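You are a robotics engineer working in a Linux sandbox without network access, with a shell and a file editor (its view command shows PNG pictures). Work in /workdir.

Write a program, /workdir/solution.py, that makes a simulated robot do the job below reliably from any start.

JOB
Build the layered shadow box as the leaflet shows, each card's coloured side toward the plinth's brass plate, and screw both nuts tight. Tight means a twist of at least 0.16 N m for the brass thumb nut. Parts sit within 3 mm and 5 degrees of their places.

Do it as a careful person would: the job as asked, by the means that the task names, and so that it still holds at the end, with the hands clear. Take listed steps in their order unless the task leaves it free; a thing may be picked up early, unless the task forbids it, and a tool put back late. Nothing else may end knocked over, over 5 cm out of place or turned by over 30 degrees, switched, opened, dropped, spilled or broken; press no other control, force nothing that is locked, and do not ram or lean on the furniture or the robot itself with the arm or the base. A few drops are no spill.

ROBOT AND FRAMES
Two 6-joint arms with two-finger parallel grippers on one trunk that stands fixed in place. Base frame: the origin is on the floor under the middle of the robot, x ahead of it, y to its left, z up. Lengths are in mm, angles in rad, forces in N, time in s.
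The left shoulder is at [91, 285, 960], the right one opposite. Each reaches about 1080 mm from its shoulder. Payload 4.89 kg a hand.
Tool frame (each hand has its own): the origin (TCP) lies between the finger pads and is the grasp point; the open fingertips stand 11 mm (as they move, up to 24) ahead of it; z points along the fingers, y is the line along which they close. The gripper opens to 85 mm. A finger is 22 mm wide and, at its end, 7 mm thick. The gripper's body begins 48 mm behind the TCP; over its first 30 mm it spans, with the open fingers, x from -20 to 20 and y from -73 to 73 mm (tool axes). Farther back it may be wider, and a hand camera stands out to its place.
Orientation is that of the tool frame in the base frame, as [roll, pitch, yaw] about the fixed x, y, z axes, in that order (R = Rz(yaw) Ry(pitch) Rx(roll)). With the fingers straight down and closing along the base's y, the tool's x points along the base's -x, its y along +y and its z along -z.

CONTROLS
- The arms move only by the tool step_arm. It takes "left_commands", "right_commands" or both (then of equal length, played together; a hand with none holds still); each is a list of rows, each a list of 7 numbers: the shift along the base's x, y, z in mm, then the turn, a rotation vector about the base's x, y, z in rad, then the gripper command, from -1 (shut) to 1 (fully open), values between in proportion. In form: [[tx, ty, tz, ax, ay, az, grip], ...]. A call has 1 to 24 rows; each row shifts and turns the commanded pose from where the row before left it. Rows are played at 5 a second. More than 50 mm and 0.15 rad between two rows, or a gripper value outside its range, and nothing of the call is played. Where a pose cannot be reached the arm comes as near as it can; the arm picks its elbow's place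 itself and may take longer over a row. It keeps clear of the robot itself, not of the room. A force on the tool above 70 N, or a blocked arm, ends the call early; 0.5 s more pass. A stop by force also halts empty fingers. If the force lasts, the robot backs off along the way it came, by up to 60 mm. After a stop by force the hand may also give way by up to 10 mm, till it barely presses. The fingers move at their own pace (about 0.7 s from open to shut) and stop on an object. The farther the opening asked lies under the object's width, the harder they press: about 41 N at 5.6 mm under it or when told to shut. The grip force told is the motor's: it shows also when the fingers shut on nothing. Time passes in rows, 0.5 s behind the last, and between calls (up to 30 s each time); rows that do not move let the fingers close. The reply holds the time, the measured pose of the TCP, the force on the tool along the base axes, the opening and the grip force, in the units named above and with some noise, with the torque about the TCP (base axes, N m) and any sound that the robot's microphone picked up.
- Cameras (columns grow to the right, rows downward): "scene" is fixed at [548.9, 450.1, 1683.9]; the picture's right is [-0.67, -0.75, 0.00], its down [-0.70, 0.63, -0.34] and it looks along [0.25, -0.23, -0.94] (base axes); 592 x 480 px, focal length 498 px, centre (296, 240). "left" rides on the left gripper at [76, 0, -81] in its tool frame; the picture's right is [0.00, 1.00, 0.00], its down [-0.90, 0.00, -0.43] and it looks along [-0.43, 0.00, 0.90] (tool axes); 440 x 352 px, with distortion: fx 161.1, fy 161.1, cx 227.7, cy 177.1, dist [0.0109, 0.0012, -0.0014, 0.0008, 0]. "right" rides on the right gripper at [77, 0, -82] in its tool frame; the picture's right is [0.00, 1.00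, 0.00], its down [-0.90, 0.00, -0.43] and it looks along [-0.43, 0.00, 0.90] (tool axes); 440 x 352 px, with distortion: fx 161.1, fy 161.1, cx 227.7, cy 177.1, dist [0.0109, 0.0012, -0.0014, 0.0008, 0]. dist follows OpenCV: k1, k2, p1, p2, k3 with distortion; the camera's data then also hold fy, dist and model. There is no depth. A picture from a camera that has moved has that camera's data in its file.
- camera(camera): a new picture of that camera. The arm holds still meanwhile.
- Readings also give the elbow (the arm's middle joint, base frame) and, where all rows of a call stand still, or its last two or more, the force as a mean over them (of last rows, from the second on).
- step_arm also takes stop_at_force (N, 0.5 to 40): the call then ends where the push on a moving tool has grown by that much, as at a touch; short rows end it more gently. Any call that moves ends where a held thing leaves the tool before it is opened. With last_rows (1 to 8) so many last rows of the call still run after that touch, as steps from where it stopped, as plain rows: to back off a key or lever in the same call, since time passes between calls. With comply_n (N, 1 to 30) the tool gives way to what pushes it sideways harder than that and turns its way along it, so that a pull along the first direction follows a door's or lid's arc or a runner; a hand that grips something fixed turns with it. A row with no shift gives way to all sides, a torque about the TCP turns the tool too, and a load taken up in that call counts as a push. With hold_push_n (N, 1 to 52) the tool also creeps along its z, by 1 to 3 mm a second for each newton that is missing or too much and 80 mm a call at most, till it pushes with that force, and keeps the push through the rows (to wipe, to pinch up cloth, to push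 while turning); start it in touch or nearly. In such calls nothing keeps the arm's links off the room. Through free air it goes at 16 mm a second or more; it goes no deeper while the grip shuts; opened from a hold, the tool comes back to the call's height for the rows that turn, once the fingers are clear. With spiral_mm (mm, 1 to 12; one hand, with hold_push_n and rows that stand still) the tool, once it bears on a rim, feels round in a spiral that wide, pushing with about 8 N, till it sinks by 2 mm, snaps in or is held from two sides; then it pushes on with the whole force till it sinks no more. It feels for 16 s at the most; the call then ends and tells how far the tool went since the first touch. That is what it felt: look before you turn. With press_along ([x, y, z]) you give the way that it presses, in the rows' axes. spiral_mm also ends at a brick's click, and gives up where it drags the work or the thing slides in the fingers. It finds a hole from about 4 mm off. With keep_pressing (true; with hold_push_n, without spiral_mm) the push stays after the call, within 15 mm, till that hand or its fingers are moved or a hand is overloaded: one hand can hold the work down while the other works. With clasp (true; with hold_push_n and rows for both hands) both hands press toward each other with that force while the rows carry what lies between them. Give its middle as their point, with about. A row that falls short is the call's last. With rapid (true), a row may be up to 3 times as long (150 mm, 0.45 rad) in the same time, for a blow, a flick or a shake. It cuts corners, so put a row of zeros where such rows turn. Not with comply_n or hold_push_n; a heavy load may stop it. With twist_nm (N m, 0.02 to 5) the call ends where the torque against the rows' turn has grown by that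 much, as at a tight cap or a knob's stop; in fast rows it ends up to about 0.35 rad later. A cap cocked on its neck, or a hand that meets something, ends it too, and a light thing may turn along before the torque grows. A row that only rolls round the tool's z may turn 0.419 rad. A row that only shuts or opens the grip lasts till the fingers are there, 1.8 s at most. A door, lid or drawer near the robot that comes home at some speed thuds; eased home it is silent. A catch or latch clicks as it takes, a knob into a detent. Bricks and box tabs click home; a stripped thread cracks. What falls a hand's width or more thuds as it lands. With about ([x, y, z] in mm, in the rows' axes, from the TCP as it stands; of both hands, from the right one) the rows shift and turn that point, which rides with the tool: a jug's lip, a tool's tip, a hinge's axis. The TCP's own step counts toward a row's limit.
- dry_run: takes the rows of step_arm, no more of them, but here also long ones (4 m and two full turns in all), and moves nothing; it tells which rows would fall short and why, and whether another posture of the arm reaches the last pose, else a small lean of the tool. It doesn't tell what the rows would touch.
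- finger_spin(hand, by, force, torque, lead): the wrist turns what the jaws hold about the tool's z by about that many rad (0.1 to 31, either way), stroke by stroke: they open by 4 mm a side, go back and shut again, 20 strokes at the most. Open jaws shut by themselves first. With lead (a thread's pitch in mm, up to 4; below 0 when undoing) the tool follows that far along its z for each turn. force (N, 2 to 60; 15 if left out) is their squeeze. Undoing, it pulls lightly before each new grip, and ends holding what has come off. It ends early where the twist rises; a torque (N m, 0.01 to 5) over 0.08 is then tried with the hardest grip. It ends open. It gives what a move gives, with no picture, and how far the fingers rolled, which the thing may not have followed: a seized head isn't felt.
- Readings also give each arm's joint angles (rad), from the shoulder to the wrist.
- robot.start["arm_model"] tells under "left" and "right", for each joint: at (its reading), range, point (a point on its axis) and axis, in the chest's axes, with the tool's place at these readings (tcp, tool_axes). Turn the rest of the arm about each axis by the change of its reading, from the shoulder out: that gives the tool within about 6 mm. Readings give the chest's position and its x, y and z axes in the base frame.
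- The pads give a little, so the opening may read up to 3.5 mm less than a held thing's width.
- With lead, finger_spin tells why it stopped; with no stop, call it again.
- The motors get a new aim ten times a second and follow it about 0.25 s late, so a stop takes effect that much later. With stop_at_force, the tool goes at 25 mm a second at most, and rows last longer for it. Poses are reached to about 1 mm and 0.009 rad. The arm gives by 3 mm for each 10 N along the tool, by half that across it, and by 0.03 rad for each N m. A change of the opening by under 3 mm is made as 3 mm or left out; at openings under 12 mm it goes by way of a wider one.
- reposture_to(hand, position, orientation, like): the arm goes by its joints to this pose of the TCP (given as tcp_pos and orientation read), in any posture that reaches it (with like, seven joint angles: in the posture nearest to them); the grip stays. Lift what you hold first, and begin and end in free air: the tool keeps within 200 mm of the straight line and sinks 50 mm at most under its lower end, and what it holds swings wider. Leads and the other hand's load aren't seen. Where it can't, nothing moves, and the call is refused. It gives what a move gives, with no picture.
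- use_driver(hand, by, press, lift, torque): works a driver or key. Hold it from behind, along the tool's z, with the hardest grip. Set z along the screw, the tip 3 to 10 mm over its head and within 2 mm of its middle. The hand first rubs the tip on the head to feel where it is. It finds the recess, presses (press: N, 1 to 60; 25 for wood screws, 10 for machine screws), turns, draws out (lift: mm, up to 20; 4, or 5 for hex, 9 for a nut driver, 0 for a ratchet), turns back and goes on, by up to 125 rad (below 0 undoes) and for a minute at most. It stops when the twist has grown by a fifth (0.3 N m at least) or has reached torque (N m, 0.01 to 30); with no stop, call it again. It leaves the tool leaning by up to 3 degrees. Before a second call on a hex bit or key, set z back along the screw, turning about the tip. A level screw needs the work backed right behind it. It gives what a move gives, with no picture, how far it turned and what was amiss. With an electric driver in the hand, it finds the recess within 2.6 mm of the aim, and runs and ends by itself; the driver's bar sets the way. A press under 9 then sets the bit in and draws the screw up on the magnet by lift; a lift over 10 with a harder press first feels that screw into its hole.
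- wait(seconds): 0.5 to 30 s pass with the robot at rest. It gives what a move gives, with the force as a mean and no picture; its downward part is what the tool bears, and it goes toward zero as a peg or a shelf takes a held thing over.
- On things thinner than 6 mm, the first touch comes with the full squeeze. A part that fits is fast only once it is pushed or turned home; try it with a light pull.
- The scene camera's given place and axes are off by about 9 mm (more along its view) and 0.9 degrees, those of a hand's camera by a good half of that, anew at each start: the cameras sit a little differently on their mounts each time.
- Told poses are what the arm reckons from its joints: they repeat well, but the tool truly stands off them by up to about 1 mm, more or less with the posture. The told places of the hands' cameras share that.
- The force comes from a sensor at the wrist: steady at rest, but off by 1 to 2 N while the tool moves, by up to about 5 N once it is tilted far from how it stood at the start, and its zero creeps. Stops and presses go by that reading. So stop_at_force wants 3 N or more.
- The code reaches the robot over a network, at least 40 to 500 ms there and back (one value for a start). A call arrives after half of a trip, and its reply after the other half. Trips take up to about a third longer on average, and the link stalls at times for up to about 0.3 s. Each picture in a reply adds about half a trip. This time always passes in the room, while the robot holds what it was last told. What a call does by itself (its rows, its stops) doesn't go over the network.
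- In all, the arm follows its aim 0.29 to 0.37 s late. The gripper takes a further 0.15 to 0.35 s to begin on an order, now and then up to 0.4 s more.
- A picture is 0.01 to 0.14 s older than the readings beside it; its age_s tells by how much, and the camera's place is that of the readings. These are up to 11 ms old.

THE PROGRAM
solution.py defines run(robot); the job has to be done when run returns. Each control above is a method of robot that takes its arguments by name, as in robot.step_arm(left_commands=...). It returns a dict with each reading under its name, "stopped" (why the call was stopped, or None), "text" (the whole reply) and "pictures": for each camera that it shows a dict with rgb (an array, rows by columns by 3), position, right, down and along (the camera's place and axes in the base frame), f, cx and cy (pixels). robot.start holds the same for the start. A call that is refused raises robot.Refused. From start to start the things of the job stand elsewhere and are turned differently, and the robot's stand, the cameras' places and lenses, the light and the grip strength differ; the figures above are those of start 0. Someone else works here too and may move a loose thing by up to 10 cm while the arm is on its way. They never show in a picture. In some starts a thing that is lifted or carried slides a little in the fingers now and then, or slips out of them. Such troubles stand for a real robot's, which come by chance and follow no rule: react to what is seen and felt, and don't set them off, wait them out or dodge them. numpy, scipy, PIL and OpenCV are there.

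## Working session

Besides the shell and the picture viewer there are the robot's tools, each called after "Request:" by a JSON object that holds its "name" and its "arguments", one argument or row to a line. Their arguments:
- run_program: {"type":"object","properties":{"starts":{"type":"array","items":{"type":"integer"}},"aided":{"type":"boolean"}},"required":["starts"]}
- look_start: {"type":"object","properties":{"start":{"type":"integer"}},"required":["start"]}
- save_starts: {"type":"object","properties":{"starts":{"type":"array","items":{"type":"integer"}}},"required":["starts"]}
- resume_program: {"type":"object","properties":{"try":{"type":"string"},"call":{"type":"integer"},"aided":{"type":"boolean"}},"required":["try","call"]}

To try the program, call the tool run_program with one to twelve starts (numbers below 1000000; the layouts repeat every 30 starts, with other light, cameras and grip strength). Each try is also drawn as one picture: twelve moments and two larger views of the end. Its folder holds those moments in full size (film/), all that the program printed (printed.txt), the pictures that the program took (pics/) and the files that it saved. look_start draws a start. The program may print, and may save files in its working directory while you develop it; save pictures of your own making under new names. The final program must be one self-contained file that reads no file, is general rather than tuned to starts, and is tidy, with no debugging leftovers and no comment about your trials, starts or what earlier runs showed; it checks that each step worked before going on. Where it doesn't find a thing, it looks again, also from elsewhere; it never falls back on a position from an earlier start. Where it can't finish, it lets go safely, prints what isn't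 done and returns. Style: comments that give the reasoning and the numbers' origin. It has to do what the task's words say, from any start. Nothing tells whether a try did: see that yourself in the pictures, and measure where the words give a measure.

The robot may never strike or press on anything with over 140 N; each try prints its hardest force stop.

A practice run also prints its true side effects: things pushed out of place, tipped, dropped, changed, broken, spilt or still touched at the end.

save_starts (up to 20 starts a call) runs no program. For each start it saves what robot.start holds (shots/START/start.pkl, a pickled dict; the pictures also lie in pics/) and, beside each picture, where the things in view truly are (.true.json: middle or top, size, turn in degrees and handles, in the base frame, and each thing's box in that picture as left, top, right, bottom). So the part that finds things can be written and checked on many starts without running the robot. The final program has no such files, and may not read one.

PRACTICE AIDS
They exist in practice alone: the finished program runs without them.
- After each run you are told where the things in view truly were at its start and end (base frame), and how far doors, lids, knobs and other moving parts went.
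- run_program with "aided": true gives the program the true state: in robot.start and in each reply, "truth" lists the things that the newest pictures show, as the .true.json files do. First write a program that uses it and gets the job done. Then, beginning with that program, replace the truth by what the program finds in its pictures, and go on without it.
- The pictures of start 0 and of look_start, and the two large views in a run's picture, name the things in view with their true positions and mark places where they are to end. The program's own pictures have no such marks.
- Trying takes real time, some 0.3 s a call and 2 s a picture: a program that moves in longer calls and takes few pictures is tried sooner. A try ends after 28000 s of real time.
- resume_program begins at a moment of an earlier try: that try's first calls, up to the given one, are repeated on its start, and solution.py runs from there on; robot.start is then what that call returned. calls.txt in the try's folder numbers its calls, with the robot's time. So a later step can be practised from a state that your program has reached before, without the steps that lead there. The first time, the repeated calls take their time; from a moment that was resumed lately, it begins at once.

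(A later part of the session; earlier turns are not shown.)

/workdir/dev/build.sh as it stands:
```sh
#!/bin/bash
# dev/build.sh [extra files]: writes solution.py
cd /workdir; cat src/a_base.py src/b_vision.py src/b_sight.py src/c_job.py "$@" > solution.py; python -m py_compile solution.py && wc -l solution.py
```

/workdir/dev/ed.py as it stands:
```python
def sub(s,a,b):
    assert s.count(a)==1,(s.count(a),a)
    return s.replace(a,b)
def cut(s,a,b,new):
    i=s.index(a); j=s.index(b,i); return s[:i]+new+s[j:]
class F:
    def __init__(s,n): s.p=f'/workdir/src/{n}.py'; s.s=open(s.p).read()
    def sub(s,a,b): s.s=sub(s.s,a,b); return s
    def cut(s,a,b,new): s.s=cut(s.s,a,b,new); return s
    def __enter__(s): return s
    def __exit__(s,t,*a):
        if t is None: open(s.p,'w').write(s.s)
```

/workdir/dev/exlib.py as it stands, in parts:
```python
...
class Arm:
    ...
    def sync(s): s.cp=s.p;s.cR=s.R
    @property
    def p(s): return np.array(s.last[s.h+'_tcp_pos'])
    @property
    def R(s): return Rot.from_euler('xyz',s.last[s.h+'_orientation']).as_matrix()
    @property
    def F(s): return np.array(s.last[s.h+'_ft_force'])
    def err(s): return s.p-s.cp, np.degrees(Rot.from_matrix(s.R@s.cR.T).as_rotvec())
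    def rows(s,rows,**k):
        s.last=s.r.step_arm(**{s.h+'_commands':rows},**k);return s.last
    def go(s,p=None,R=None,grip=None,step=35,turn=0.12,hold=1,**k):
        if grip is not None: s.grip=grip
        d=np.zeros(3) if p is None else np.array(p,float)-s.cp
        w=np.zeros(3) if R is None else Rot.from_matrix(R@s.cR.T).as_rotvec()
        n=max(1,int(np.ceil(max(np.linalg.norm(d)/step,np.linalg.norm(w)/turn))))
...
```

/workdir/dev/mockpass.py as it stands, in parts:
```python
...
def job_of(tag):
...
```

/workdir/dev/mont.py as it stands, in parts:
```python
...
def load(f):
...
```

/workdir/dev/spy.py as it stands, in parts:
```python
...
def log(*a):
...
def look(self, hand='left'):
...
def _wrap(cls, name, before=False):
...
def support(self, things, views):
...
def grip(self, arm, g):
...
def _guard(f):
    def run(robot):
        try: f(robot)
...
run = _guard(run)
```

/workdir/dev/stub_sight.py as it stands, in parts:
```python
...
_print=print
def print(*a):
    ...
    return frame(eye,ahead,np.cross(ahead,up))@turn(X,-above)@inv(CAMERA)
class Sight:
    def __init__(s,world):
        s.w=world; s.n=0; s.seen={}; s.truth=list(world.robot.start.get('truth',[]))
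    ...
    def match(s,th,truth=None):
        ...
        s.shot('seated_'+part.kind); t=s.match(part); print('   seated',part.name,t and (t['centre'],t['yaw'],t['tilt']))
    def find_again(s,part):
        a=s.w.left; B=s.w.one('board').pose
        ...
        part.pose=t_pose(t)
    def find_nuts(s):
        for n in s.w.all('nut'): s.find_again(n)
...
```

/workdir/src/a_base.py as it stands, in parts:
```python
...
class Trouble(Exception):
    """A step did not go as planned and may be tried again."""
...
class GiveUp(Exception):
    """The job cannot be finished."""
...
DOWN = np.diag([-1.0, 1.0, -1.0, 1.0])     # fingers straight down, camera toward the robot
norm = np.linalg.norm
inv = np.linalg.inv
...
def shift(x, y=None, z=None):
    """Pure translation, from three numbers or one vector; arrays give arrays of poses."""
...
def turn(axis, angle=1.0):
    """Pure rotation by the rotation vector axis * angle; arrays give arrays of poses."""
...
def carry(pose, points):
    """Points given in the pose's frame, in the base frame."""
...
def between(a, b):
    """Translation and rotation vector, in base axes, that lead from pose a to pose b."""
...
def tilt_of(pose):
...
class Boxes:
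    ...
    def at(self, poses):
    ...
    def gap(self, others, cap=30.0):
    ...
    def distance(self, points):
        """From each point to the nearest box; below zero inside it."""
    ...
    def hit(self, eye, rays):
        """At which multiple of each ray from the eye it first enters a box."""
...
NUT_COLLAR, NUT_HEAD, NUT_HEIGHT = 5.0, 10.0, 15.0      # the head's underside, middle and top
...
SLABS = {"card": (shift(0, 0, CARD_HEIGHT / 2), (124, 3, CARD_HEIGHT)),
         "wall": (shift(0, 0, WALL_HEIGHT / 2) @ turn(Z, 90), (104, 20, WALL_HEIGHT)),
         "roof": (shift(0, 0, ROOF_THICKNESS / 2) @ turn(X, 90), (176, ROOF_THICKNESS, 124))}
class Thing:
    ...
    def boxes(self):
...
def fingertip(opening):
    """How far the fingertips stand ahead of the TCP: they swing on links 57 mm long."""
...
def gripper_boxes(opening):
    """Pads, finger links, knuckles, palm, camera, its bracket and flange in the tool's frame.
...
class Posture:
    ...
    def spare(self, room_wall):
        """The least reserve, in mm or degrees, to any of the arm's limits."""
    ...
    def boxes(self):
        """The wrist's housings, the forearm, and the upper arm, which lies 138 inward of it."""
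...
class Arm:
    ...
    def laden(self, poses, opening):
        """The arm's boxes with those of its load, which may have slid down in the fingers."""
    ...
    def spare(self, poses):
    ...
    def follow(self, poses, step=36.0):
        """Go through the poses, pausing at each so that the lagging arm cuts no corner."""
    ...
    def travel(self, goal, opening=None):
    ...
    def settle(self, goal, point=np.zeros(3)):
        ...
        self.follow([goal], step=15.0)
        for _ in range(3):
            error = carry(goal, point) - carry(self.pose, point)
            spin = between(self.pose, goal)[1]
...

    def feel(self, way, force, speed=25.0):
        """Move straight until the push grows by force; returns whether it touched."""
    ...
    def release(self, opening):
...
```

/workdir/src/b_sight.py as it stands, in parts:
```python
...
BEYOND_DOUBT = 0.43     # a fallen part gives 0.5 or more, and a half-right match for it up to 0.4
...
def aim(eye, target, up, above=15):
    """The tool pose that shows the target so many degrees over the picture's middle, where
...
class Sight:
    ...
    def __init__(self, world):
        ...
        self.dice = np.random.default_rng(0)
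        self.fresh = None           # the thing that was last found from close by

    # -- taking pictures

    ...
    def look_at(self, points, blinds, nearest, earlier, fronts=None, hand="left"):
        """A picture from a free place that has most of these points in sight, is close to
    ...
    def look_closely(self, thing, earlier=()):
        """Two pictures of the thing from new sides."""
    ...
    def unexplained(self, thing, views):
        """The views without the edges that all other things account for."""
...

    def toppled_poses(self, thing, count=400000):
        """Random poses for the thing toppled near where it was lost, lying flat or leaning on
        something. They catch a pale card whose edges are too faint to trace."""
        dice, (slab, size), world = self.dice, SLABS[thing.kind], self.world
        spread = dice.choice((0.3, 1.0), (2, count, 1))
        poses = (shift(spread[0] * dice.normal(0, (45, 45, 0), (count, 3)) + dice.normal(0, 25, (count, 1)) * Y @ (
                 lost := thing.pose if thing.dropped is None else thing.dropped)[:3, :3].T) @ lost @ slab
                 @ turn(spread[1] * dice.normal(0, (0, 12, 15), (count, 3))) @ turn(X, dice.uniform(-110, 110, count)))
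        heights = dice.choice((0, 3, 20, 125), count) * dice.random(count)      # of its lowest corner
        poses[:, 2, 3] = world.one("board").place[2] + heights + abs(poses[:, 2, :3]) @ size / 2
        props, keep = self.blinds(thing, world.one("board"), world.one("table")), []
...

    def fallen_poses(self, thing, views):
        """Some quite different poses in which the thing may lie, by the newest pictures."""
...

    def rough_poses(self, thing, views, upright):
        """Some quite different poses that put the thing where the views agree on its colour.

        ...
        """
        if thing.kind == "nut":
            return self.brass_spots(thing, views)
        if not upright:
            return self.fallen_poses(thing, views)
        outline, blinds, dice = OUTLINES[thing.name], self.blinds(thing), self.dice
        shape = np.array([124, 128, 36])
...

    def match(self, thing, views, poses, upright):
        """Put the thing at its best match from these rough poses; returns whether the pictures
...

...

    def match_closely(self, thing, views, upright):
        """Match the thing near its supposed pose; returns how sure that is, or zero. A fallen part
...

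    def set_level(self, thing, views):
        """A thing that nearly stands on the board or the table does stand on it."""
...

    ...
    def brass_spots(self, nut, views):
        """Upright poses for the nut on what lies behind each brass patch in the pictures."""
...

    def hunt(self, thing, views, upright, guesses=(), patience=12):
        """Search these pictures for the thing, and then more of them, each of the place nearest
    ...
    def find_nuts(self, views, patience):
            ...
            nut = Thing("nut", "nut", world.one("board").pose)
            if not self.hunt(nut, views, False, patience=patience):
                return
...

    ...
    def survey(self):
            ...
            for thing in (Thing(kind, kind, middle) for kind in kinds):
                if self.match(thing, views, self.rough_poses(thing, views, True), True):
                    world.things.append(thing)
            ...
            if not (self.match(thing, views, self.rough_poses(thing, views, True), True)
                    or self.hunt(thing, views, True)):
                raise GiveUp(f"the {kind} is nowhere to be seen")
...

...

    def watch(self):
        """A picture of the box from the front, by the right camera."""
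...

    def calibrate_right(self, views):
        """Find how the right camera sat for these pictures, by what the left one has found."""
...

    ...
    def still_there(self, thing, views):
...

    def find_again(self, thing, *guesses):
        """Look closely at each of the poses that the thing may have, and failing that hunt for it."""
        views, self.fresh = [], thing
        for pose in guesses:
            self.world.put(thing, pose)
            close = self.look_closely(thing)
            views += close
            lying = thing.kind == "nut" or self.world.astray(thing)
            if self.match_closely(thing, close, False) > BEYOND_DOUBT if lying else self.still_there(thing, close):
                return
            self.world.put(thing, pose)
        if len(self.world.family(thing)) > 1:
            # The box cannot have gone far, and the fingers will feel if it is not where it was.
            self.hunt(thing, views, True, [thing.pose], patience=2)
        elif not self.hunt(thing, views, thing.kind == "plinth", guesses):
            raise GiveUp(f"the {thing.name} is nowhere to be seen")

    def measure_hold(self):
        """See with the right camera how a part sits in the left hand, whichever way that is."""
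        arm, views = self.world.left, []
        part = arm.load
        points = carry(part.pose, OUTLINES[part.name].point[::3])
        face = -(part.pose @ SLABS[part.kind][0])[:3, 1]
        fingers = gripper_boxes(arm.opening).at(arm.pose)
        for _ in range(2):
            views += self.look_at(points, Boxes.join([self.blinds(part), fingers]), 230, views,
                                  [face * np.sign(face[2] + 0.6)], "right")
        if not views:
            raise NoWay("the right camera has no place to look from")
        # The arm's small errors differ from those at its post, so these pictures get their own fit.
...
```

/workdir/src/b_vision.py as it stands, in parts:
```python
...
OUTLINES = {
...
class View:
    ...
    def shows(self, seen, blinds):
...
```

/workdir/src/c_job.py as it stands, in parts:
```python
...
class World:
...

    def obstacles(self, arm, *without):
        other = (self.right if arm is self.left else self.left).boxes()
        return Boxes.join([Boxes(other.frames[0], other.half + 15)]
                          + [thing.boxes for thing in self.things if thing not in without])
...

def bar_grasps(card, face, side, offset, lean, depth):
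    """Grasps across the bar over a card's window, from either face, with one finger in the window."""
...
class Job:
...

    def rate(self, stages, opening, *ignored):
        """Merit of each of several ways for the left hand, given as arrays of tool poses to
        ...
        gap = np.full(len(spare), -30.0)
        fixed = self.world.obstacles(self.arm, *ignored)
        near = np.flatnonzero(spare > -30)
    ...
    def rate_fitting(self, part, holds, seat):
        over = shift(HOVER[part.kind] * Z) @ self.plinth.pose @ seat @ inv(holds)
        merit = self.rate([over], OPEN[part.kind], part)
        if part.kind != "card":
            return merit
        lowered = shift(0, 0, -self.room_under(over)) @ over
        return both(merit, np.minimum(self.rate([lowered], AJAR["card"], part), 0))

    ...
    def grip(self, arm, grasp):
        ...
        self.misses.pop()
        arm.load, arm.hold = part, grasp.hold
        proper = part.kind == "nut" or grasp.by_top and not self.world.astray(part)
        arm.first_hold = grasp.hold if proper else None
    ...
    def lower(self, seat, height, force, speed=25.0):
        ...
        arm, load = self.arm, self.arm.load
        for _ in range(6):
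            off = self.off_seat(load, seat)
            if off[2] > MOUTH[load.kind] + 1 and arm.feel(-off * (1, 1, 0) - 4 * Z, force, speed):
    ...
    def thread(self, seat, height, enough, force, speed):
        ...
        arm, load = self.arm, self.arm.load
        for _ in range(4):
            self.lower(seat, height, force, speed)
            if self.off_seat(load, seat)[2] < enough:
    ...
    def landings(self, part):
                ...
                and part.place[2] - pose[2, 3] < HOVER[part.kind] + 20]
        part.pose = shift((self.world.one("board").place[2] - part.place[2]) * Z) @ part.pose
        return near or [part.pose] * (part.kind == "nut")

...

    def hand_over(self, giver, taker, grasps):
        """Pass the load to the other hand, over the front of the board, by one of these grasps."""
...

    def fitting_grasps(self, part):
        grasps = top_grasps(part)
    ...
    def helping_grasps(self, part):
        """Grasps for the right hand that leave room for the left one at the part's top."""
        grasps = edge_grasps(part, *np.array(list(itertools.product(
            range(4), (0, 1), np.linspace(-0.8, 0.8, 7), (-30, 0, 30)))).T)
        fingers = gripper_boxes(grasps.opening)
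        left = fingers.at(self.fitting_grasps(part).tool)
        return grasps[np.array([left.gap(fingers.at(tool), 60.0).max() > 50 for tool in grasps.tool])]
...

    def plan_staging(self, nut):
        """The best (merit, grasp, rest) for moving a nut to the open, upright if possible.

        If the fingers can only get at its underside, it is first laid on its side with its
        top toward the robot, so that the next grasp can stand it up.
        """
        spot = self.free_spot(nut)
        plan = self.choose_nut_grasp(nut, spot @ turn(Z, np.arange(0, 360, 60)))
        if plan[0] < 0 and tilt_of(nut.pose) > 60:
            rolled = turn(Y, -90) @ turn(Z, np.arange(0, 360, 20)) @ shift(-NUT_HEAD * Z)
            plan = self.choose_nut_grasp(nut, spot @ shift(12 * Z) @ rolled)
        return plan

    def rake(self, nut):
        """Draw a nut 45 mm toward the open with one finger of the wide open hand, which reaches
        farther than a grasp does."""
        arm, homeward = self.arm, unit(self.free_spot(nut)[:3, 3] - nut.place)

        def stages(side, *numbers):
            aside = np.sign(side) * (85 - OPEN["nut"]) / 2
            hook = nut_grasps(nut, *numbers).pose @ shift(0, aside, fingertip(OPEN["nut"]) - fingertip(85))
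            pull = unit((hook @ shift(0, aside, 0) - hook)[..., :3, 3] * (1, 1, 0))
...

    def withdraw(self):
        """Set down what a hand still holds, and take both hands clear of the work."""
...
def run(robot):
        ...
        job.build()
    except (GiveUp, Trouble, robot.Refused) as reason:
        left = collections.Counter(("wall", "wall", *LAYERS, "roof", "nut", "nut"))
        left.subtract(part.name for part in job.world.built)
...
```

```bash
cd /workdir; cp -r src /tmp/src_024b; cat > /tmp/edit1.py <<'EOF'
exec(open('/workdir/dev/ed.py').read())
with F('b_sight') as f:
    f.cut('    def toppled_poses(', '        heights = dice.choice(', '''    def toppled_poses(self, thing, count=400000):
        """Random poses for the thing toppled near where it was lost, lying flat or leaning on
        something. They catch a pale card whose edges are too faint to trace."""
        dice, (slab, size), world = self.dice, SLABS[thing.kind], self.world
        lost = (thing.pose if thing.dropped is None else thing.dropped) @ slab
        spread = dice.choice((0.3, 1.0), (2, count, 1))
        ways = spread[0] * dice.normal(0, (45, 45, 0), (count, 3)) + dice.normal(0, 25, (count, 1)) * lost[:3, 1]
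        twists = turn(spread[1] * dice.normal(0, (0, 12, 15), (count, 3)))
        poses = shift(ways) @ lost @ twists @ turn(X, dice.uniform(-110, 110, count))
''')
    f.cut('    def match_closely(', '    def set_level(', '''    def match_closely(self, part, views):
        """Match a fallen part near its supposed pose; returns how sure that is, or zero. It can be
        taken for itself shifted along an edge or swung about one, so it is sought anew."""
        poses = np.array([part.pose, *self.fallen_poses(part, views)]) if views else []
        return self.match(part, views, poses, False) * self.support([part], self.unexplained(part, views))

''')
    f.cut('''        if thing.kind == "nut":
            return self.brass_spots(thing, views)''', '        outline, blinds, dice = OUTLINES', '''        if thing.kind == "nut":
            return self.brass_spots(thing, views)
''')
    f.sub('''    def rough_poses(self, thing, views, upright):
        """Some quite different poses that put''', '''    def rough_poses(self, thing, views):
        """Some quite different upright poses that put''')
    f.s=f.s.replace('self.rough_poses(thing, views, True), True)','self.rough_poses(thing, views))').replace('self.hunt(thing, views, True))','self.hunt(thing, views))')
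    f.sub('def match(self, thing, views, poses, upright):','def match(self, thing, views, poses, upright=True):')
    f.cut('    def hunt(', '    def find_nuts(', '''    def scanning(self, thing, views, radius, nearest, fronts=None):
        """Adds a picture to the views at each turn: of the place nearest to the thing's present
        one, and within this radius of it, that has not been seen from two sides yet."""
        place, blinds = thing.place, self.blinds(thing)
        grid = np.array(list(itertools.product(range(-190, 280, 20), range(-270, 340, 20), [18])))
        spots = carry(self.world.one("table").pose, grid)
        spots = spots[(blinds.distance(spots) > 8) & np.isinf(blinds.hit(spots, 0 * spots + Z))]
        away, looks = norm((spots - place)[:, :2], axis=1), np.zeros(len(spots))
        counted = 0
        while True:
            for view in views[counted:]:
                looks += view.shows(carry(inv(view.pose), spots), blinds)
            counted, within = len(views), away < away.min() + radius
            unseen = np.flatnonzero(within & (looks <= max(looks[within].min(), 1)))
            near = norm(spots[unseen, None] - spots[unseen], axis=2) < 100
            focus = np.argmax(np.sqrt(near.sum(1)) / (100 + away[unseen]))
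            views += self.look_at(spots[unseen[near[focus]]], blinds, nearest, views[-3:], fronts)
            looks += 2 * (norm(spots - spots[unseen[focus]], axis=1) < 30)      # it may be out of all sight
            yield

    def hunt(self, thing, views, guesses=(), patience=12):
        """Search these pictures, and then more of them, for a nut or for a thing that stands
        upright. Returns whether it is found."""
        last, views, close = thing.pose, list(views), []
        # A large part that is lost may stick up anywhere, so the hand keeps its distance.
        scan = self.scanning(thing, views, np.inf, 220 if thing.kind == "nut" else 320)
        for left in range(patience, -1, -1):
            if len(views) > 1 and self.match(thing, views[-14:], np.array(
                    [*guesses, *self.rough_poses(thing, views[-14:])])):
                close = self.look_closely(thing, close)
                if close and self.match(thing, close, thing.pose[None]):
                    return True
                views += close
            self.world.put(thing, last)
            if left:
                next(scan)
        return False

    def hunt_fallen(self, part, views):
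        """Search for a wall, a card or the roof that may lie in any way; returns whether it is found.

        It may show too little from afar, so the best match gets a close look, twice at the most
        for one place. If none is beyond doubt, the fingers try the best one that they have not tried.
        """
        part.pose = last = part.pose if part.dropped is None else part.dropped
        across, views = (last @ SLABS[part.kind][0])[:3, 1], list(views)
        scan = self.scanning(part, views, 170, 270, (across, -across, 0.45 * Z))
        examined, doubtful, close = [], [], []
        for pictures in (3, 2, 2, 2, 2):
            for _ in range(pictures):
                next(scan)
            poses = [pose for pose in self.fallen_poses(part, views)
                     if sum(alike(part, pose, other) for other in examined) < 2]
            self.match(part, views, np.array(poses), False)
            examined.append(part.pose)
            close = self.look_closely(part, close)
            views += close
            sure = self.match_closely(part, close)
            if sure > BEYOND_DOUBT:
                return True
            if sure and not any(alike(part, part.pose, other) for other in self.tried[part]):
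                doubtful.append(part.pose)
            part.pose = last
        views, supports = self.unexplained(part, views), []
        for part.pose in doubtful:
            supports.append(self.support([part], views))
        part.pose = doubtful[np.argmax(supports)] if doubtful else last
        self.tried[part].append(part.pose)
        return bool(doubtful)

''')
    f.sub('if not self.hunt(nut, views, False, patience=patience):','if not self.hunt(nut, views, patience=patience):')
    f.sub('''class Sight:
''','''def alike(part, pose, other):
    """Whether a flat part fills about the same room in both poses."""
    a, b = (each @ SLABS[part.kind][0] for each in (pose, other))
    return norm(a[:3, 3] - b[:3, 3]) < 12 and abs(a[:3, 1] @ b[:3, 1]) > 0.97


class Sight:
''')
    f.sub('''        self.fresh = None           # the thing that was last found from close by
''','''        self.fresh = None           # the thing that was last found from close by
        self.tried = collections.defaultdict(list)      # parts -> doubtful matches acted on
''')
    f.cut('    def find_again(', '    def measure_hold(', '''    def find_again(self, thing, *guesses):
        """Look closely at each of the poses that the thing may have, and failing that hunt for it."""
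        views, self.fresh = [], thing
        for pose in guesses:
            self.world.put(thing, pose)
            close = self.look_closely(thing)
            views += close
            if thing.kind == "nut":
                found = close and self.match(thing, close, pose[None])
            elif self.world.astray(thing):
                found = self.match_closely(thing, close) > BEYOND_DOUBT
            else:
                found = self.still_there(thing, close)
            if found:
                return
            self.world.put(thing, pose)
        if len(self.world.family(thing)) > 1:
            # The box cannot have gone far, and the fingers will feel if it is not where it was.
            self.hunt(thing, views, [thing.pose], patience=2)
            return
        if thing.kind not in SLABS:
            found = self.hunt(thing, views, guesses)
        else:       # a roof that has not been dropped is likely to have been pushed aside
            found = (thing.kind == "roof" and thing.dropped is None and self.hunt(thing, views, patience=2)
                     or self.hunt_fallen(thing, views))
        if not found:
            raise Trouble(f"the {thing.name} is nowhere to be seen")

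''')
    f.cut('    def watch(self):', '    def calibrate_right(', '''    @property
    def post(self):
        """From where the right camera watches the box's front. Held upright, it would bring the
        wrist's last joint to its end."""
        place = self.world.one("plinth").place
        return aim(place + (-320, -110, 190), place + (0, 0, 130), Z + 0.8 * Y, 20)

    def watch(self):
        if norm(between(self.world.right.pose, self.post)[0]) > 15:
            self.world.right.travel(self.post)
        return self.look("right")

''')
with F('c_job') as f:
    f.sub('''    def obstacles(self, arm, *without):
        other = (self.right if arm is self.left else self.left).boxes()
''','''    def obstacles(self, arm, *without, other_at=None):
        """All things but these, and the other arm as it is or as it will be."""
        other = (self.right if arm is self.left else self.left).boxes(other_at)
''')
    f.sub('def rate(self, stages, opening, *ignored):','def rate(self, stages, opening, *ignored, helper_at=None):')
    f.sub('fixed = self.world.obstacles(self.arm, *ignored)','fixed = self.world.obstacles(self.arm, *ignored, other_at=helper_at)')
    f.sub('''        merit = self.rate([over], OPEN[part.kind], part)
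''','''        helper_at = (PARK["right"] if part.kind == "wall" else self.sight.post)[None]
        merit = self.rate([over], OPEN[part.kind], part, helper_at=helper_at)
''')
    f.sub('self.rate([lowered], AJAR["card"], part), 0))','self.rate([lowered], AJAR["card"], part, helper_at=helper_at), 0))')
    f.sub('''        arm.load, arm.hold = part, grasp.hold
''','''        arm.load, arm.hold, part.dropped = part, grasp.hold, None
''')
    f.sub('''        part.pose = shift((self.world.one("board").place[2] - part.place[2]) * Z) @ part.pose
''','''        part.pose = part.dropped = shift((self.world.one("board").place[2] - part.place[2]) * Z) @ part.pose
''')
    f.cut('    def hand_over(', '    def fitting_grasps(', '''    def meeting(self, giver, taker, grasps):
        """The giver's pose and one of these grasps for passing the load over the front of the
        board, or None if there is no room for that."""
        world, dice, part = self.world, self.dice, giver.load
        # The robot keeps its hands about 40 mm apart.
        fingers = gripper_boxes(grasps.opening)
        apart = np.flatnonzero(fingers.at(grasps.tool).gap(fingers.at(inv(giver.hold)), 60.0) > 45)
        if not len(apart):
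            return None
        grasps = grasps[dice.choice(apart, 20000)]
        poses = world.one("board").pose @ shift(dice.uniform((-140, -190, 170), (-60, 0, 290), (20000, 3)))
        poses[:, :3, :3] = Rotation.from_quat(dice.normal(size=(20000, 4))).as_matrix()
        poses = poses @ shift(-part.middle)
        giving = poses @ inv(giver.hold)
        stages = {giver: (giving, giving @ shift(-40 * Z)), taker: (poses @ grasps.tool, poses @ grasps.over)}
        merit = np.min([arm.spare(stage) for arm in stages for stage in stages[arm]], axis=0)
        merit = np.where(merit > 8, merit.clip(0, 30) - grasps.penalty
                         - 8 * sum(stages[arm][0][:, 2, 2] for arm in stages), -np.inf)
        best = np.argsort(-merit)[:300]
        things, taking = self.sight.blinds(part), [taker.boxes(stage[best], grasps.opening) for stage in stages[taker]]
        free = (np.isfinite(merit[best]) & np.all([boxes.gap(things) > 20 for boxes in taking], axis=0)
                & (giver.laden(giving[best], grasps.opening).gap(world.obstacles(giver, part)) > 25)
                & (taking[0].gap(giver.boxes(giving[best]), 60.0) > 44))
        if not free.any():
            return None
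        choice = dice.choice(best[free][:3])
        return giving[choice], grasps[choice]

    def hand_over(self, giver, taker, wanted):
        """Pass the load to the other hand, by one of the wanted grasps or else by any."""
        part = giver.load
        self.park(taker)
        plan = self.meeting(giver, taker, wanted) or self.meeting(giver, taker, rim_grasps(part))
        if plan is None:
            raise Trouble(f"there is no room to pass the {part.name} from hand to hand")
        giving, grasp = plan
        giver.travel(giving)
        try:
            self.grip(taker, grasp)
        except Trouble:
            taker.grip(grasp.opening)
            taker.follow([part.pose @ grasp.over], step=15.0)
            raise
        giver.release(grasp.opening)
        giver.follow([giver.pose @ shift(-40 * Z)], step=15.0)

    def show(self, part):
        """Hold the part's front toward the right arm, and let its camera measure the hold."""
        arm = self.arm
        self.park(self.helper)
        yaw, height = np.array(list(itertools.product(range(0, 360, 20), (290, 330)))).T
        poses = self.world.one("board").pose @ shift(-100, -40, height) @ turn(Z, yaw) @ DOWN
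        free = (arm.laden(poses, arm.opening).gap(self.world.obstacles(arm, part)) > 12) & (arm.spare(poses) > 8)
        facing = (poses @ arm.hold @ SLABS[part.kind][0])[:, :3, 1] @ (0.6, 0.8, 0)
        arm.travel(poses[np.argmax(3 * free + facing - height / 400)])
        self.sight.measure_hold()
        self.park(self.helper)

''')
    f.sub('''        grasps = edge_grasps(part, *np.array(list(itertools.product(
            range(4), (0, 1), np.linspace(-0.8, 0.8, 7), (-30, 0, 30)))).T)
        fingers = gripper_boxes(grasps.opening)
''','''        grasps = rim_grasps(part)
        fingers = gripper_boxes(grasps.opening)
''')
    f.sub('''def bar_grasps(''','''def rim_grasps(part):
    """Grasps all round the edges of a slab that is in free air."""
    return edge_grasps(part, *np.array(list(itertools.product(
        range(4), (0, 1), np.linspace(-0.8, 0.8, 7), (-30, 0, 30)))).T)


def bar_grasps(''')
    f.sub('''        for _ in range(3):
            if helper.load:''','''        for _ in range(5):
            if helper.load:''')
    f.cut('    def plan_staging(', '    def rake(', '''    def plan_staging(self, nut):
        """The best (merit, grasp, rest) for moving a nut to the open, upright if possible.

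        If the fingers can only get at its underside, it is first laid on its side with its
        top toward the robot, so that the next grasp can stand it up. Where there is no room for
        that either, it is moved as it lies.
        """
        spot, spins = self.free_spot(nut), turn(Z, np.arange(0, 360, 20))
        choices = [spins[::3]]
        if tilt_of(nut.pose) > 60:
            choices.append(shift(12 * Z) @ turn(Y, -90) @ spins @ shift(-NUT_HEAD * Z))
        if tilt_of(nut.pose) > 8 and norm(nut.place - spot[:3, 3]) > 40:
            lying = shift(-nut.place) @ nut.pose
            choices.append(spins[::3] @ shift(-carry(lying, OUTLINES["nut"].point)[:, 2].min() * Z) @ lying)
        for stances in choices:
            plan = self.choose_nut_grasp(nut, spot @ stances)
            if plan[0] > 0:
                break
        return plan

''')
    f.sub('''            for _ in range(4):
                merit, grasp = self.spin_grasp(nut)''','''            for _ in range(6):
                merit, grasp = self.spin_grasp(nut)''')
    f.cut('    def withdraw(', 'def run(robot)', '''    def lay_down(self, arm):
        """Put the load back where it came from, or else on a free place on the board."""
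        part = arm.load
        if arm is self.arm and arm.first_hold is not None and not part.dropped_once:
            goal = shift(LIFT[part.kind] * Z) @ self.taken_from[part] @ inv(arm.hold)
        else:
            x, y, yaw = np.array(list(itertools.product(range(-130, 1, 30), range(-200, 201, 40), range(0, 360, 30)))).T
            height = 20 + max(carry(arm.hold, OUTLINES[part.name].point)[:, 2].max(), fingertip(0))
            poses = self.world.one("board").pose @ shift(x, y, height) @ turn(Z, yaw) @ DOWN
            room = arm.laden(poses, OPEN[part.kind]).gap(self.world.obstacles(arm, part, self.world.one("board")))
            goal = poses[np.argmax(np.minimum(room, arm.spare(poses)))]
        arm.travel(goal)

    def withdraw(self):
        """Set down what a hand still holds, and take both hands clear of the work."""
        for arm in sorted((self.helper, self.arm), key=lambda arm: arm.load is not None):
            with contextlib.suppress(Trouble):
                if arm.load:
                    self.lay_down(arm)
            with contextlib.suppress(Trouble):
                if arm.load:
                    arm.feel(-300 * Z, 4)
                    arm.release(OPEN[arm.load.kind])
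                    arm.follow([arm.pose @ shift(-30 * Z)], step=15.0)
            with contextlib.suppress(Trouble):
                self.park(arm)


''')
    f.sub('''    except (GiveUp, Trouble, robot.Refused) as reason:
''','''    except Exception as reason:     # whatever has gone wrong, the hands have to let go safely
''')
    f.sub('''        part = arm.load
        if arm is self.arm and arm.first_hold is not None and not part.dropped_once:
            goal = shift(LIFT[part.kind] * Z) @ self.taken_from[part] @ inv(arm.hold)
''','''        part, back = arm.load, self.taken_from[arm.load]
        if arm.first_hold is not None and tilt_of(back) < 7:
            goal = shift(LIFT[part.kind] * Z) @ back @ inv(arm.hold)
''')
    f.sub('''    def lay_down(self, arm):
        """Put the load back where it came from, or else on a free place on the board."""''','''    def bring_back(self, arm):
        """Bring the load over where it came from, or else low over a free place on the board."""''')
    f.sub('self.lay_down(arm)','self.bring_back(arm)')
EOF
python /tmp/edit1.py; dev/build.sh; grep -n "hunt(\|rough_poses(\|match_closely(\|GiveUp" src/*.py dev/*.py | grep -v "^src/a_base"; cat dev/spy.py; cat dev/b2.py | head -40
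```

```text
2652 solution.py
src/b_sight.py:238:    def rough_poses(self, thing, views):
src/b_sight.py:313:    def match_closely(self, part, views):
src/b_sight.py:401:    def hunt(self, thing, views, guesses=(), patience=12):
src/b_sight.py:409:                    [*guesses, *self.rough_poses(thing, views[-14:])])):
src/b_sight.py:438:            sure = self.match_closely(part, close)
src/b_sight.py:456:            if not self.hunt(nut, views, patience=patience):
src/b_sight.py:524:        raise GiveUp("the board is not in sight")
src/b_sight.py:554:        raise GiveUp("the plinth's brass plate is not in sight")
src/b_sight.py:566:                if self.match(thing, views, self.rough_poses(thing, views)):
src/b_sight.py:573:            if not (self.match(thing, views, self.rough_poses(thing, views))
src/b_sight.py:574:                    or self.hunt(thing, views)):
src/b_sight.py:575:                raise GiveUp(f"the {kind} is nowhere to be seen")
src/b_sight.py:699:                found = self.match_closely(thing, close) > BEYOND_DOUBT
src/b_sight.py:707:            self.hunt(thing, views, [thing.pose], patience=2)
src/b_sight.py:710:            found = self.hunt(thing, views, guesses)
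src/b_sight.py:712:            found = (thing.kind == "roof" and thing.dropped is None and self.hunt(thing, views, patience=2)
src/c_job.py:459:        raise GiveUp(f"ten attempts with the {part.name} have failed")
src/c_job.py:653:        raise GiveUp("there is no place for the plinth within reach")
src/c_job.py:695:            raise GiveUp("the plinth cannot be brought within reach")
src/c_job.py:753:            raise GiveUp("a nut lies where the fingers cannot get at it")
src/c_job.py:867:            raise GiveUp("a nut is nowhere to be seen")
dev/collect.py:10:    if part.kind == 'roof' or (_mode == 'wall' and part.kind == 'card'): raise GiveUp('collected')
dev/mockfall.py:29:    except (Trouble,GiveUp) as e: print(' FAIL',e,end='')
dev/only_survey.py:4:    except (GiveUp, Trouble) as e: print('stopped', e)
dev/stub_sight.py:114:        if t is None: raise GiveUp('lost')
dev/stub_sight.py:116:        if t['tilt']>10 and part.kind!='nut': s.shot('fallen','scene'); raise GiveUp('fallen')


# ---- development only: logging and picture saving
import pickle, time
_print = print
def log(*a):
    with open('log.txt', 'a') as f: _print(*a, file=f)
def print(*a):
    log('PRINT', *a); _print(*a)
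np.set_printoptions(precision=1, suppress=True, linewidth=200)
_NAMES = {'yellow':'yellow card','pink':'pink card','purple':'purple card','blue':'blue card','green':'green card','black':'black card','pane':'clear pane'}
def _tname(t):
    for k in ('plinth','wall','roof','nut'):
        if k in t['name']: return k
    for k in _NAMES:
        if k in t['name']: return _NAMES[k]
_truth = []
def _vs(th):
    h = {'plinth':141,'wall':101,'card':100,'roof':38,'nut':15}.get(th.kind, 0); mid = carry(th.pose, (0, 0, h / 2))
    s = f"{th.name} {mid} yaw {yaw_of(th.pose):.1f} tilt {tilt_of(th.pose):.1f}"
    c = [t for t in _truth if _tname(t) == th.name]
    if c:
        t = min(c, key=lambda t: norm(t['centre'] - mid)); s += f" | err {mid - t['centre']} yaw {t['yaw']} tilt {t['tilt']}"
    return s
_look = Sight.look
_count = [0]
def look(self, hand='left'):
    import inspect
    _S[0] = self
    w = self.world; rb = w.robot; tag = [f.function for f in inspect.stack()[1:7] if f.function not in ('look_from', 'look_at', 'wrapped', '<listcomp>', '<lambda>')][0]
    class R:
        def camera(s, camera):
            s.r = rb.camera(camera=camera); return s.r
    w.robot = R()
    try: v = _look(self, hand); r = w.robot.r
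    finally: w.robot = rb
    d = dict(r); d['state'] = {k: x for k, x in w.readings.items() if k not in ('pictures', 'text', 'truth')}
    d['things'] = [(t.name, t.kind, t.pose.copy()) for t in w.things]; d['load'] = w.things.index(w.left.load) if w.left.load else None; d['hold'] = w.left.hold
    d['built'] = {w.things.index(t): s for t, s in w.built.items()}; d['cameras'] = {k: (c.pose, c.white) for k, c in self.cameras.items()}
    pickle.dump(d, open(f'{_count[0]:03d}_{tag}_{hand}.pkl', 'wb')); v.number = _count[0]; _count[0] += 1
    _truth[:] = r.get('truth', [])
    return v
Sight.look = look
def _wrap(cls, name, before=False):
    f = getattr(cls, name, None)
    if f is None: return
    def wrapped(self, *a, **k):
        w = self.world; t0 = time.time(); out = 'raised'
        th = next((x for x in a if isinstance(x, Thing)), None) or next((x.part for x in a if isinstance(x, Grasps)), None) or w.left.load
        try:
            out = f(self, *a, **k); return out
        finally:
            o = round(out, 1) if isinstance(out, float) else (out[0][-22:], round(out[1], 1)) if isinstance(out, tuple) else out if isinstance(out, (bool, np.bool_, str)) else ''
            log(f"t={w.readings['t']:.0f} #{_count[0]-1} {name} {o} {_vs(th) if th else ''} sup {getattr(self,'last',0):.2f} {np.round(np.hstack(self.__dict__.pop('dbg')),2).tolist() if 'dbg' in self.__dict__ else ''} ({time.time()-t0:.0f}s)")
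    setattr(cls, name, wrapped)
_support = Sight.support
_bs = Brass.support
def bs(self, pose):
    _S[0].last = _bs(self, pose); return _S[0].last
Brass.support = bs
_S = [None]
def support(self, things, views):
    s = _support(self, things, views); self.last = max(s, getattr(self, 'last', 0)) if _in_refit[0] else s; return s
_in_refit = [False]
_refit = Sight.refit
def refit(self, *a, **k):
    self.last = 0; _in_refit[0] = True
    try: return _refit(self, *a, **k)
    finally: _in_refit[0] = False
Sight.refit = refit
Sight.support = support
for _n in ('match', 'calibrate', 'confirm', 'check_load', 'height_over_seat', 'find_again', 'calibrate_right', 'measure_hold'): _wrap(Sight, _n)
for _n in ("rake", 'thread', 'thread_roof', 'stage_nut', 'press_home', 'spin'): _wrap(Job, _n)
_grip = Job.grip
def grip(self, arm, g):
    try: _grip(self, arm, g)
    finally:
        if not g.by_top and g.part.kind != 'nut' or self.world.astray(g.part):
            log(f"t={self.world.readings['t']:.0f} GRIP {arm.hand} {g.part.name} top={g.by_top} w={g.width} tip {norm(between(g.tool, inv(g.hold))[1]):.0f} at {carry(inv(g.hold), fingertip(0) * Z)} z {g.pose[:3, 2] * 10} left {between(arm.pose, g.pose)[0]} opening {arm.opening} F {np.array(arm.reading('ft_force'))}")
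Job.grip = grip
_take = Arm.take
_seen = {}
def take(self, reply):
    if 'first touch' in reply.get('text', ''): log('   spiral', reply['text'][:0], np.array(reply[self.hand + '_tcp_pos']))
    if reply.get('stopped') and 'torque asked' not in reply['stopped']: log(f"   t={reply['t']} stopped: {reply['stopped'][:90]} tcp {np.array(reply[self.hand + '_tcp_pos'])}")
    return _take(self, reply)
Arm.take = take

def _guard(f):
    def run(robot):
        try: f(robot)
        except Exception as e:
            import traceback; log(traceback.format_exc()); _print('CRASH', repr(e)[:100])
    return run
run = _guard(run)
exec(open('/workdir/dev/bench.py').read())
for lab,S,p,V,close,T in cases(eval(sys.argv[1])):
    t=time.time(); m=np.array((0,0,HH[p.kind]/2)); P=S.fallen_poses(p,V); e=norm((P@shift(m))[:,:3,3]-T['centre'],axis=1); mer=S.rater(p,S.unexplained(p,V),1,True)(P,2.)
    t1=time.time()-t; ok=S.match(p,V,np.array([p.pose,*P]),False); tot,cnt=evidence(V,OUTLINES[p.name],p.pose[None],S.blinds(p))
    print(lab,'cand',np.flatnonzero(e<10)[:2],f'{mer[e<10].max(initial=0):.0f}/{mer[e>25].max(initial=0):.0f}',ok,'err',norm(carry(p.pose,m)-T['centre']).round(0),f'tilt {tilt_of(p.pose):.0f}/{T["tilt"]} sup {S.support([p],S.unexplained(p,V)):.2f} ev {tot[0]/max(cnt[0],1):.2f} {t1:.0f}s',flush=True)
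```

```bash
cd /workdir; cat > /tmp/edit2.py <<'EOF'
exec(open('/workdir/dev/ed.py').read())
with F('b_sight') as f:
    f.sub('raise Trouble(f"the {thing.name} is nowhere to be seen")','raise GiveUp(f"the {thing.name} is nowhere to be seen")')
    f.sub('for pictures in (3, 2, 2, 2, 2):','for pictures in (3, 2, 2, 2, 2, 2):')
EOF
python /tmp/edit2.py
cat >> dev/spy.py <<'EOF'
_build = Job.build
def build(self):
    try: _build(self)
    except (GiveUp, Trouble): raise
    except Exception as e:
        import traceback; log(traceback.format_exc()); _print('CRASH', repr(e)[:100]); raise
Job.build = build
for _n in ('match_closely', 'hunt_fallen', 'hunt'): _wrap(Sight, _n)
EOF
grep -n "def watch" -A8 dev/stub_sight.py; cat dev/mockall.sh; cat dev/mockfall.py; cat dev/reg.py
```

```text
62:    def watch(s):
63-        for th in s.w.things:
64-            if th.kind in('plinth','wall','card','roof','nut') and th is not s.w.left.load:
65-                t=s.match(th)
66-                if t is None: continue
67-                key=(tuple(t['centre']),t['tilt'])
68-                if norm(t_pose(t)[:3,3]-th.place)>3 and s.seen.get(th)!=key:
69-                    print(f"  !! t={s.w.readings['t']} {th.name} expected {th.place} is",t['centre'],t['yaw'],t['tilt'])
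70-                s.seen[th]=key
--
120:    def watch_pose(s):
121-        p=s.w.one('plinth').place
122-        return aim(p+(-320,-110,190),p+(0,0,130),Z+.8*Y,20)
#!/bin/bash
export OMP_NUM_THREADS=1 OPENBLAS_NUM_THREADS=1; cd /tmp
python /workdir/dev/mock.py $(seq 0 14) > /tmp/o0 2>&1 & python /workdir/dev/mock.py $(seq 15 29) > /tmp/o1 2>&1; wait; cat /tmp/o0 /tmp/o1 | grep -v "| OK | sim" | sed "s/|   !![^|]*//g"; cat /tmp/o0 /tmp/o1 | grep -c "| OK | sim"
"""kinematic test of picking up the fallen parts of dev/fall_truth.pkl"""
exec(open('/workdir/dev/falls.py').read())
from mock import Mock
T=pickle.load(open('/workdir/dev/fall_truth.pkl','rb'))
class M(Mock):
    def __init__(s,st): s.start=s.st=dict(st); s.calls=0; s.width=None; s.hold={}
    def step_arm(s,**k):
        before=dict(s.st); st=Mock.step_arm(s,**k); st['stopped']=None
        for h in('left','right'):
            if h+'_commands' in k:
                w=42.5*(k[h+'_commands'][-1][6]+1)
                if w>0: s.hold[h]=0
                elif before[h+'_opening']>0 and s.next: s.hold[h]=s.next.pop()
                st[h+'_opening']=max(w,s.hold.get(h,0))
        return st
def case(S,p,vs,label):
    w0=S.world; rb=M(w0.readings); rb.next=[]; J=Job(rb); w=J.world; w.things=w0.things; w.built=w0.built
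    J.seats={p:card_seat(LAYERS.index(p.name)) if p.kind=='card' else wall_seat(1) if p.kind=='wall' else ROOF_SEAT}
    S=J.sight; S.look=lambda hand='left':type('V',(),{'pose':getattr(w,hand).pose@CAMERA})()
    S.calibrate_right=lambda v:print(f'[{len(v)} views]',end=''); S.match=lambda *a:True; S.confirm=S.check_load=lambda *a:True; S.height_over_seat=lambda *a:0
    g=J.grip
    def grip(arm,gr):
        st=arm.settle
        def settle(*a): st(*a); rb.next=[gr.width]
        arm.settle=settle; g(arm,gr); del arm.settle
        print(f' {arm.hand}:{"top" if gr.by_top else gr.width} z{arm.pose[:3,2].round(1)}',end='')
    J.grip=grip; t=time.time(); t0=rb.st['t']; print(label,end='')
    try: J.fit(p); print(' OK',end='')
    except (Trouble,GiveUp) as e: print(' FAIL',e,end='')
    print(f' sim {rb.st["t"]-t0:.0f} cpu {time.time()-t:.0f}')
if __name__=='__main__':
    for c in fall_cases():
        if (c[0],c[1]) not in T: continue
        S,p,vs=load_fall(c); p.pose=T[c[0],c[1]]; case(S,p,vs,f'{c[0][-7:]} {c[2]}')
"""regression on saved runs: survey errors, and supports of later looks. usage: reg.py runs..."""
exec(open('/workdir/dev/lab.py').read())
for r in sys.argv[1:]:
    fs=sorted(glob.glob(r+'/*.pkl')); S=replay_sight(fs[:6]); t=time.time()
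    S.look_at=lambda *a,**k:[]; S.find_nuts=lambda *a:None
    S.world.readings=pickle.load(open(fs[0],'rb'))['state']
    vs=[load_case(f) for f in fs[:6]]; T=[t for v in vs for t in truth_things(v)]
    try: S.survey()
    except Exception as e: print(r[-12:],'FAIL',repr(e)); continue
    E=np.array([abs(err(x,T)) for x in S.world.things if err(x,T) is not None])
    for v in vs: v.camera=S.cameras['left']
    sup={k:np.mean([S.support([x],vs) for x in S.world.all(k)]) for k in('board','plinth','roof','wall','card')}
    later=collections.defaultdict(list)
    for f in fs[6:]:
        if not any(k in f for k in('confirm','views_of','watch')): continue
        v=load_case(f); s=sight_of(v); v.camera=s.cameras[f[:-4].split('_')[-1]]
        for x in truth_things(v):
            if x.kind in('card','wall','roof') and x.place[2]>800 and tilt_of(x.pose)<3:
                s.world.things=[o for o in s.world.things if not(o.name==x.name and norm(o.place-x.place)<40)]+[x]
                fit([v],[x],{(x,):LOOSE},s.world.things); later[x.kind+f[-9:-4]].append(s.support([x],[v]))
    print(r[-12:],'max',E.max(0).round(1),{k:round(float(x),2) for k,x in sup.items()},{k:round(float(np.median(x)),2) for k,x in sorted(later.items())},round(time.time()-t))
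```

```bash
cd /workdir; sed -i 's/    def watch_pose(s):/    post=property(lambda s:s.watch_pose())\n    def watch_pose(s):/' dev/stub_sight.py; export OMP_NUM_THREADS=1 OPENBLAS_NUM_THREADS=1; cd /tmp; (python /workdir/dev/mockfall.py 2>&1 | cut -c1-170 | sed 's/z\[[^]]*\]//g' > /tmp/o_fall; python /workdir/dev/mockpass.py 5 25 > /tmp/o_pass 2>&1 ) & 
cat > /tmp/h3.py <<'EOF'
import sys; sys.argv=['',1]
exec(open('/workdir/dev/mockpass.py').read().split("if __name__")[0])
J,rb=job_of('024_start279:87'); w=J.world; nut=min(w.all('nut'),key=lambda n:n.place[2]); nut.pose=shift(769.5,311,764)@turn(X,180)
for k in range(4):
    t=time.time(); m,g,rest=J.plan_staging(nut); print(round(float(m),1),rest[:3,3].round(),round(tilt_of(rest)),f'{time.time()-t:.0f}s'); nut.pose=rest
    if tilt_of(rest)<5: break
EOF
python /tmp/h3.py; cd /workdir; python dev/reg.py runs/024_start276 runs/023_start243 runs/018_start198 2>&1 | cut -c1-220; wait; cat /tmp/o_fall /tmp/o_pass
```

```text
80.4 [720. 304. 764.] 180 11s
-1.2 [730. 304. 761.] 90 13s
89.0 [720. 304. 749.] 0 5s
024_start276 max [0.4 0.7 0.  0.  0.  0.1] {'board': 0.49, 'plinth': 0.52, 'roof': 0.62, 'wall': 0.66, 'card': 0.52} {'card_left': 0.38, 'cardright': 0.68, 'roof_left': 0.26, 'roofright': 0.38, 'wall_left': 0.68} 66
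023_start243 max [0.7 0.9 0.  0.  0.  0.1] {'board': 0.59, 'plinth': 0.54, 'roof': 0.64, 'wall': 0.65, 'card': 0.54} {'card_left': 0.51, 'cardright': 0.66, 'roof_left': 0.54, 'roofright': 0.4, 'wall_left': 0.66} 67
018_start198 FAIL GiveUp("the plinth's brass plate is not in sight")
_start0 green card left:12.0 [2 views] right:3  left:top [2 views] OK sim 105 cpu 25
start10 pink card left:top [2 views] OK sim 42 cpu 2
start12 yellow card left:3 [2 views] OK sim 44 cpu 3
start14 yellow card left:top [2 views] OK sim 42 cpu 1
start14 pink card left:3 [2 views] right:3  left:top [2 views] OK sim 94 cpu 9
start19 wall left:20 [2 views] right:20  left:top [2 views] OK sim 103 cpu 4
_start2 yellow card left:top [2 views] OK sim 42 cpu 1
_start2 pink cardTraceback (most recent call last):
  File "/workdir/dev/mockfall.py", line 34, in <module>
    S,p,vs=load_fall(c); p.pose=T[c[0],c[1]]; case(S,p,vs,f'{c[0][-7:]} {c[2]}')
                                              ~~~~^^^^^^^^^^^^^^^^^^^^^^^^^^^^^^
  File "/workdir/dev/mockfall.py", line 28, in case
    try: J.fit(p); print(' OK',end='')
         ~~~~~^^^
  File "c_job", line 598, in fit
  File "b_sight", line 713, in find_again
  File "b_sight", line 431, in hunt_fallen
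  File "b_sight", line 392, in scanning
AttributeError: 'V' object has no attribute 'shows'
.2.0.2.2.2.2.2.0.2.2.2.0.0.2.2.2.2.2.2.0.2.2.2.2.2
```

```bash
cd /workdir; cat > /tmp/edit3.py <<'EOF'
exec(open('/workdir/dev/ed.py').read())
with F('c_job') as f:
    f.sub('''            choices.append(shift(12 * Z) @ turn(Y, -90) @ spins @ shift(-NUT_HEAD * Z))
''','''            choices += [shift(12 * Z) @ turn(Z, heading) @ turn(Y, -90) @ spins @ shift(-NUT_HEAD * Z)
                        for heading in (0, 80, -80)]
''')
    f.sub('''        If the fingers can only get at its underside, it is first laid on its side with its
        top toward the robot, so that the next grasp can stand it up. Where there is no room for
        that either, it is moved as it lies.''','''        If the fingers can only get at its underside, it is first laid on its side, with its
        top toward the robot or sideways, so that the next grasp can stand it up. Where there
        is no room for that either, it is moved as it lies.''')
EOF
python /tmp/edit3.py; sed -i 's/S.height_over_seat=lambda \*a:0$/S.height_over_seat=lambda *a:0; S.find_again=lambda *a:None/' dev/mockfall.py; export OMP_NUM_THREADS=1 OPENBLAS_NUM_THREADS=1; cd /tmp; (python /workdir/dev/mockfall.py 2>&1 | cut -c1-170 | sed 's/z\[[^]]*\]//g' > /tmp/o_fall ) & python /tmp/h3.py; wait; tail -n +8 /tmp/o_fall
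```

```text
80.4 [720. 304. 764.] 180 40s
-0.7 [722. 295. 761.] 90 43s
87.4 [720. 304. 749.] 0 3s
_start2 pink card FAIL the fingers cannot get at the pink card sim 1 cpu 6
start20 pink card left:3 [2 views] OK sim 45 cpu 7
_start5 yellow card left:top  OK sim 28 cpu 1
_start5 pink card left:top  OK sim 28 cpu 1
_start8 yellow card left:3 [2 views] right:3  left:top [2 views] OK sim 92 cpu 7
```

```bash
cd /workdir; cat > /tmp/edit3.py <<'EOF'
exec(open('/workdir/dev/ed.py').read())
with F('c_job') as f:
    f.sub('''            choices += [shift(12 * Z) @ turn''','''            # The pads stand out past a nut on its side, so it is let go 3 mm over the board.
            choices += [shift(15 * Z) @ turn''')
EOF
python /tmp/edit3.py; export OMP_NUM_THREADS=1 OPENBLAS_NUM_THREADS=1; cd /tmp; (python /workdir/dev/mock.py 0 1 6 9 18 2>&1 | cut -c1-200 > /tmp/o_m ) & python /tmp/h3.py; wait; cat /tmp/o_m
```

```text
69.4 [722. 295. 764.] 90 24s
88.9 [720. 304. 749.] 0 3s
== start 0 |   !! t=86.3 wall expected [855. 188. 769.] is |   !! t=86.3 wall expected [855. 322. 769.] is   at nut [670. 255. 749.] 0 10   at nut [670. 255. 749.] 0 11 | OK | sim 715.4 calls 206 cpu 
== start 1 | Stopped, because name 'OUTLINES' is not defined. Not fitted: wall, wall, yellow card, pink card, purple card, blue card, green card, black card, clear pane, roof, nut, nut. | sim 26.7 cal
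== start 6 |   !! t=86.7 wall expected [855. 188. 769.] is |   !! t=86.7 wall expected [855. 322. 769.] is   at nut [972.2 533.9 740. ] 0 10   at nut [670. 255. 749.] 0 10   at nut [670. 255. 749.] 0 
== start 9   at plinth [870. 305. 749.] 0 1 |   !! t=98.0 plinth expected [870. 305. 749.] is |   !! t=98.0 wall expected [870. 238. 769.] is |   !! t=98.0 wall expected [870. 372. 769.] is   at nut [
== start 18 | Stopped, because name 'OUTLINES' is not defined. Not fitted: wall, wall, yellow card, pink card, purple card, blue card, green card, black card, clear pane, roof, nut, nut. | sim 26.5 ca
```

```bash
cd /workdir; grep -n "a_base\|exec" dev/mock.py; grep -n "^OUTLINES" -A14 src/b_vision.py | head -30
```

```text
32:    g={}; exec(open('/workdir/src/a_base.py').read()+open('/workdir/dev/stub_sight.py').read()+open('/workdir/src/c_job.py').read(),g)
116:OUTLINES = {
117-    "board": prism(oblong(-180, 180, -255, 255), -99, 0, "board", 50, 12).top(),
118-    "table": prism(oblong(-200, 400, -280, 340), -99, 0, "table", 20, 15).top(),
119-    "leaflet": prism(oblong(0, 297, -210, 210), -99, 0, "paper", 8, 15).top(),
120-    "holder": prism(oblong(-44, 44, -10, 10), 0, 14, "holder", 8, 8).top(),
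121-    "pin": prism(circle(2.5, 0, 4), 0, 20, "holder", 2, 10),
122-    "plinth": (prism(oblong(-88, 88, -62, 62), 0, PLINTH_TOP, "walnut", 50)
123-               + prism(circle(2.5, -ROD_X, 4), PLINTH_TOP, ROD_TOP, "steel", 2, 20)
124-               + prism(circle(2.5, ROD_X, 4), PLINTH_TOP, ROD_TOP, "steel", 2, 20)),
125-    "wall": wall_outline(),
126-    "roof": (prism(oblong(-88, 88, -62, 62), 0, ROOF_THICKNESS, "walnut", 14)
127-             + prism(oblong(-50, 50, 9, 48), 0, ROOF_THICKNESS, "walnut", 14, hole=True)
128-             + prism(oblong(-50, 50, -48, -9), 0, ROOF_THICKNESS, "walnut", 14, hole=True)),
129-    "nut": prism(circle(12), NUT_COLLAR, NUT_HEIGHT, "brass", 9),
130-    **{name: card_outline(name) for name in LAYERS},
```

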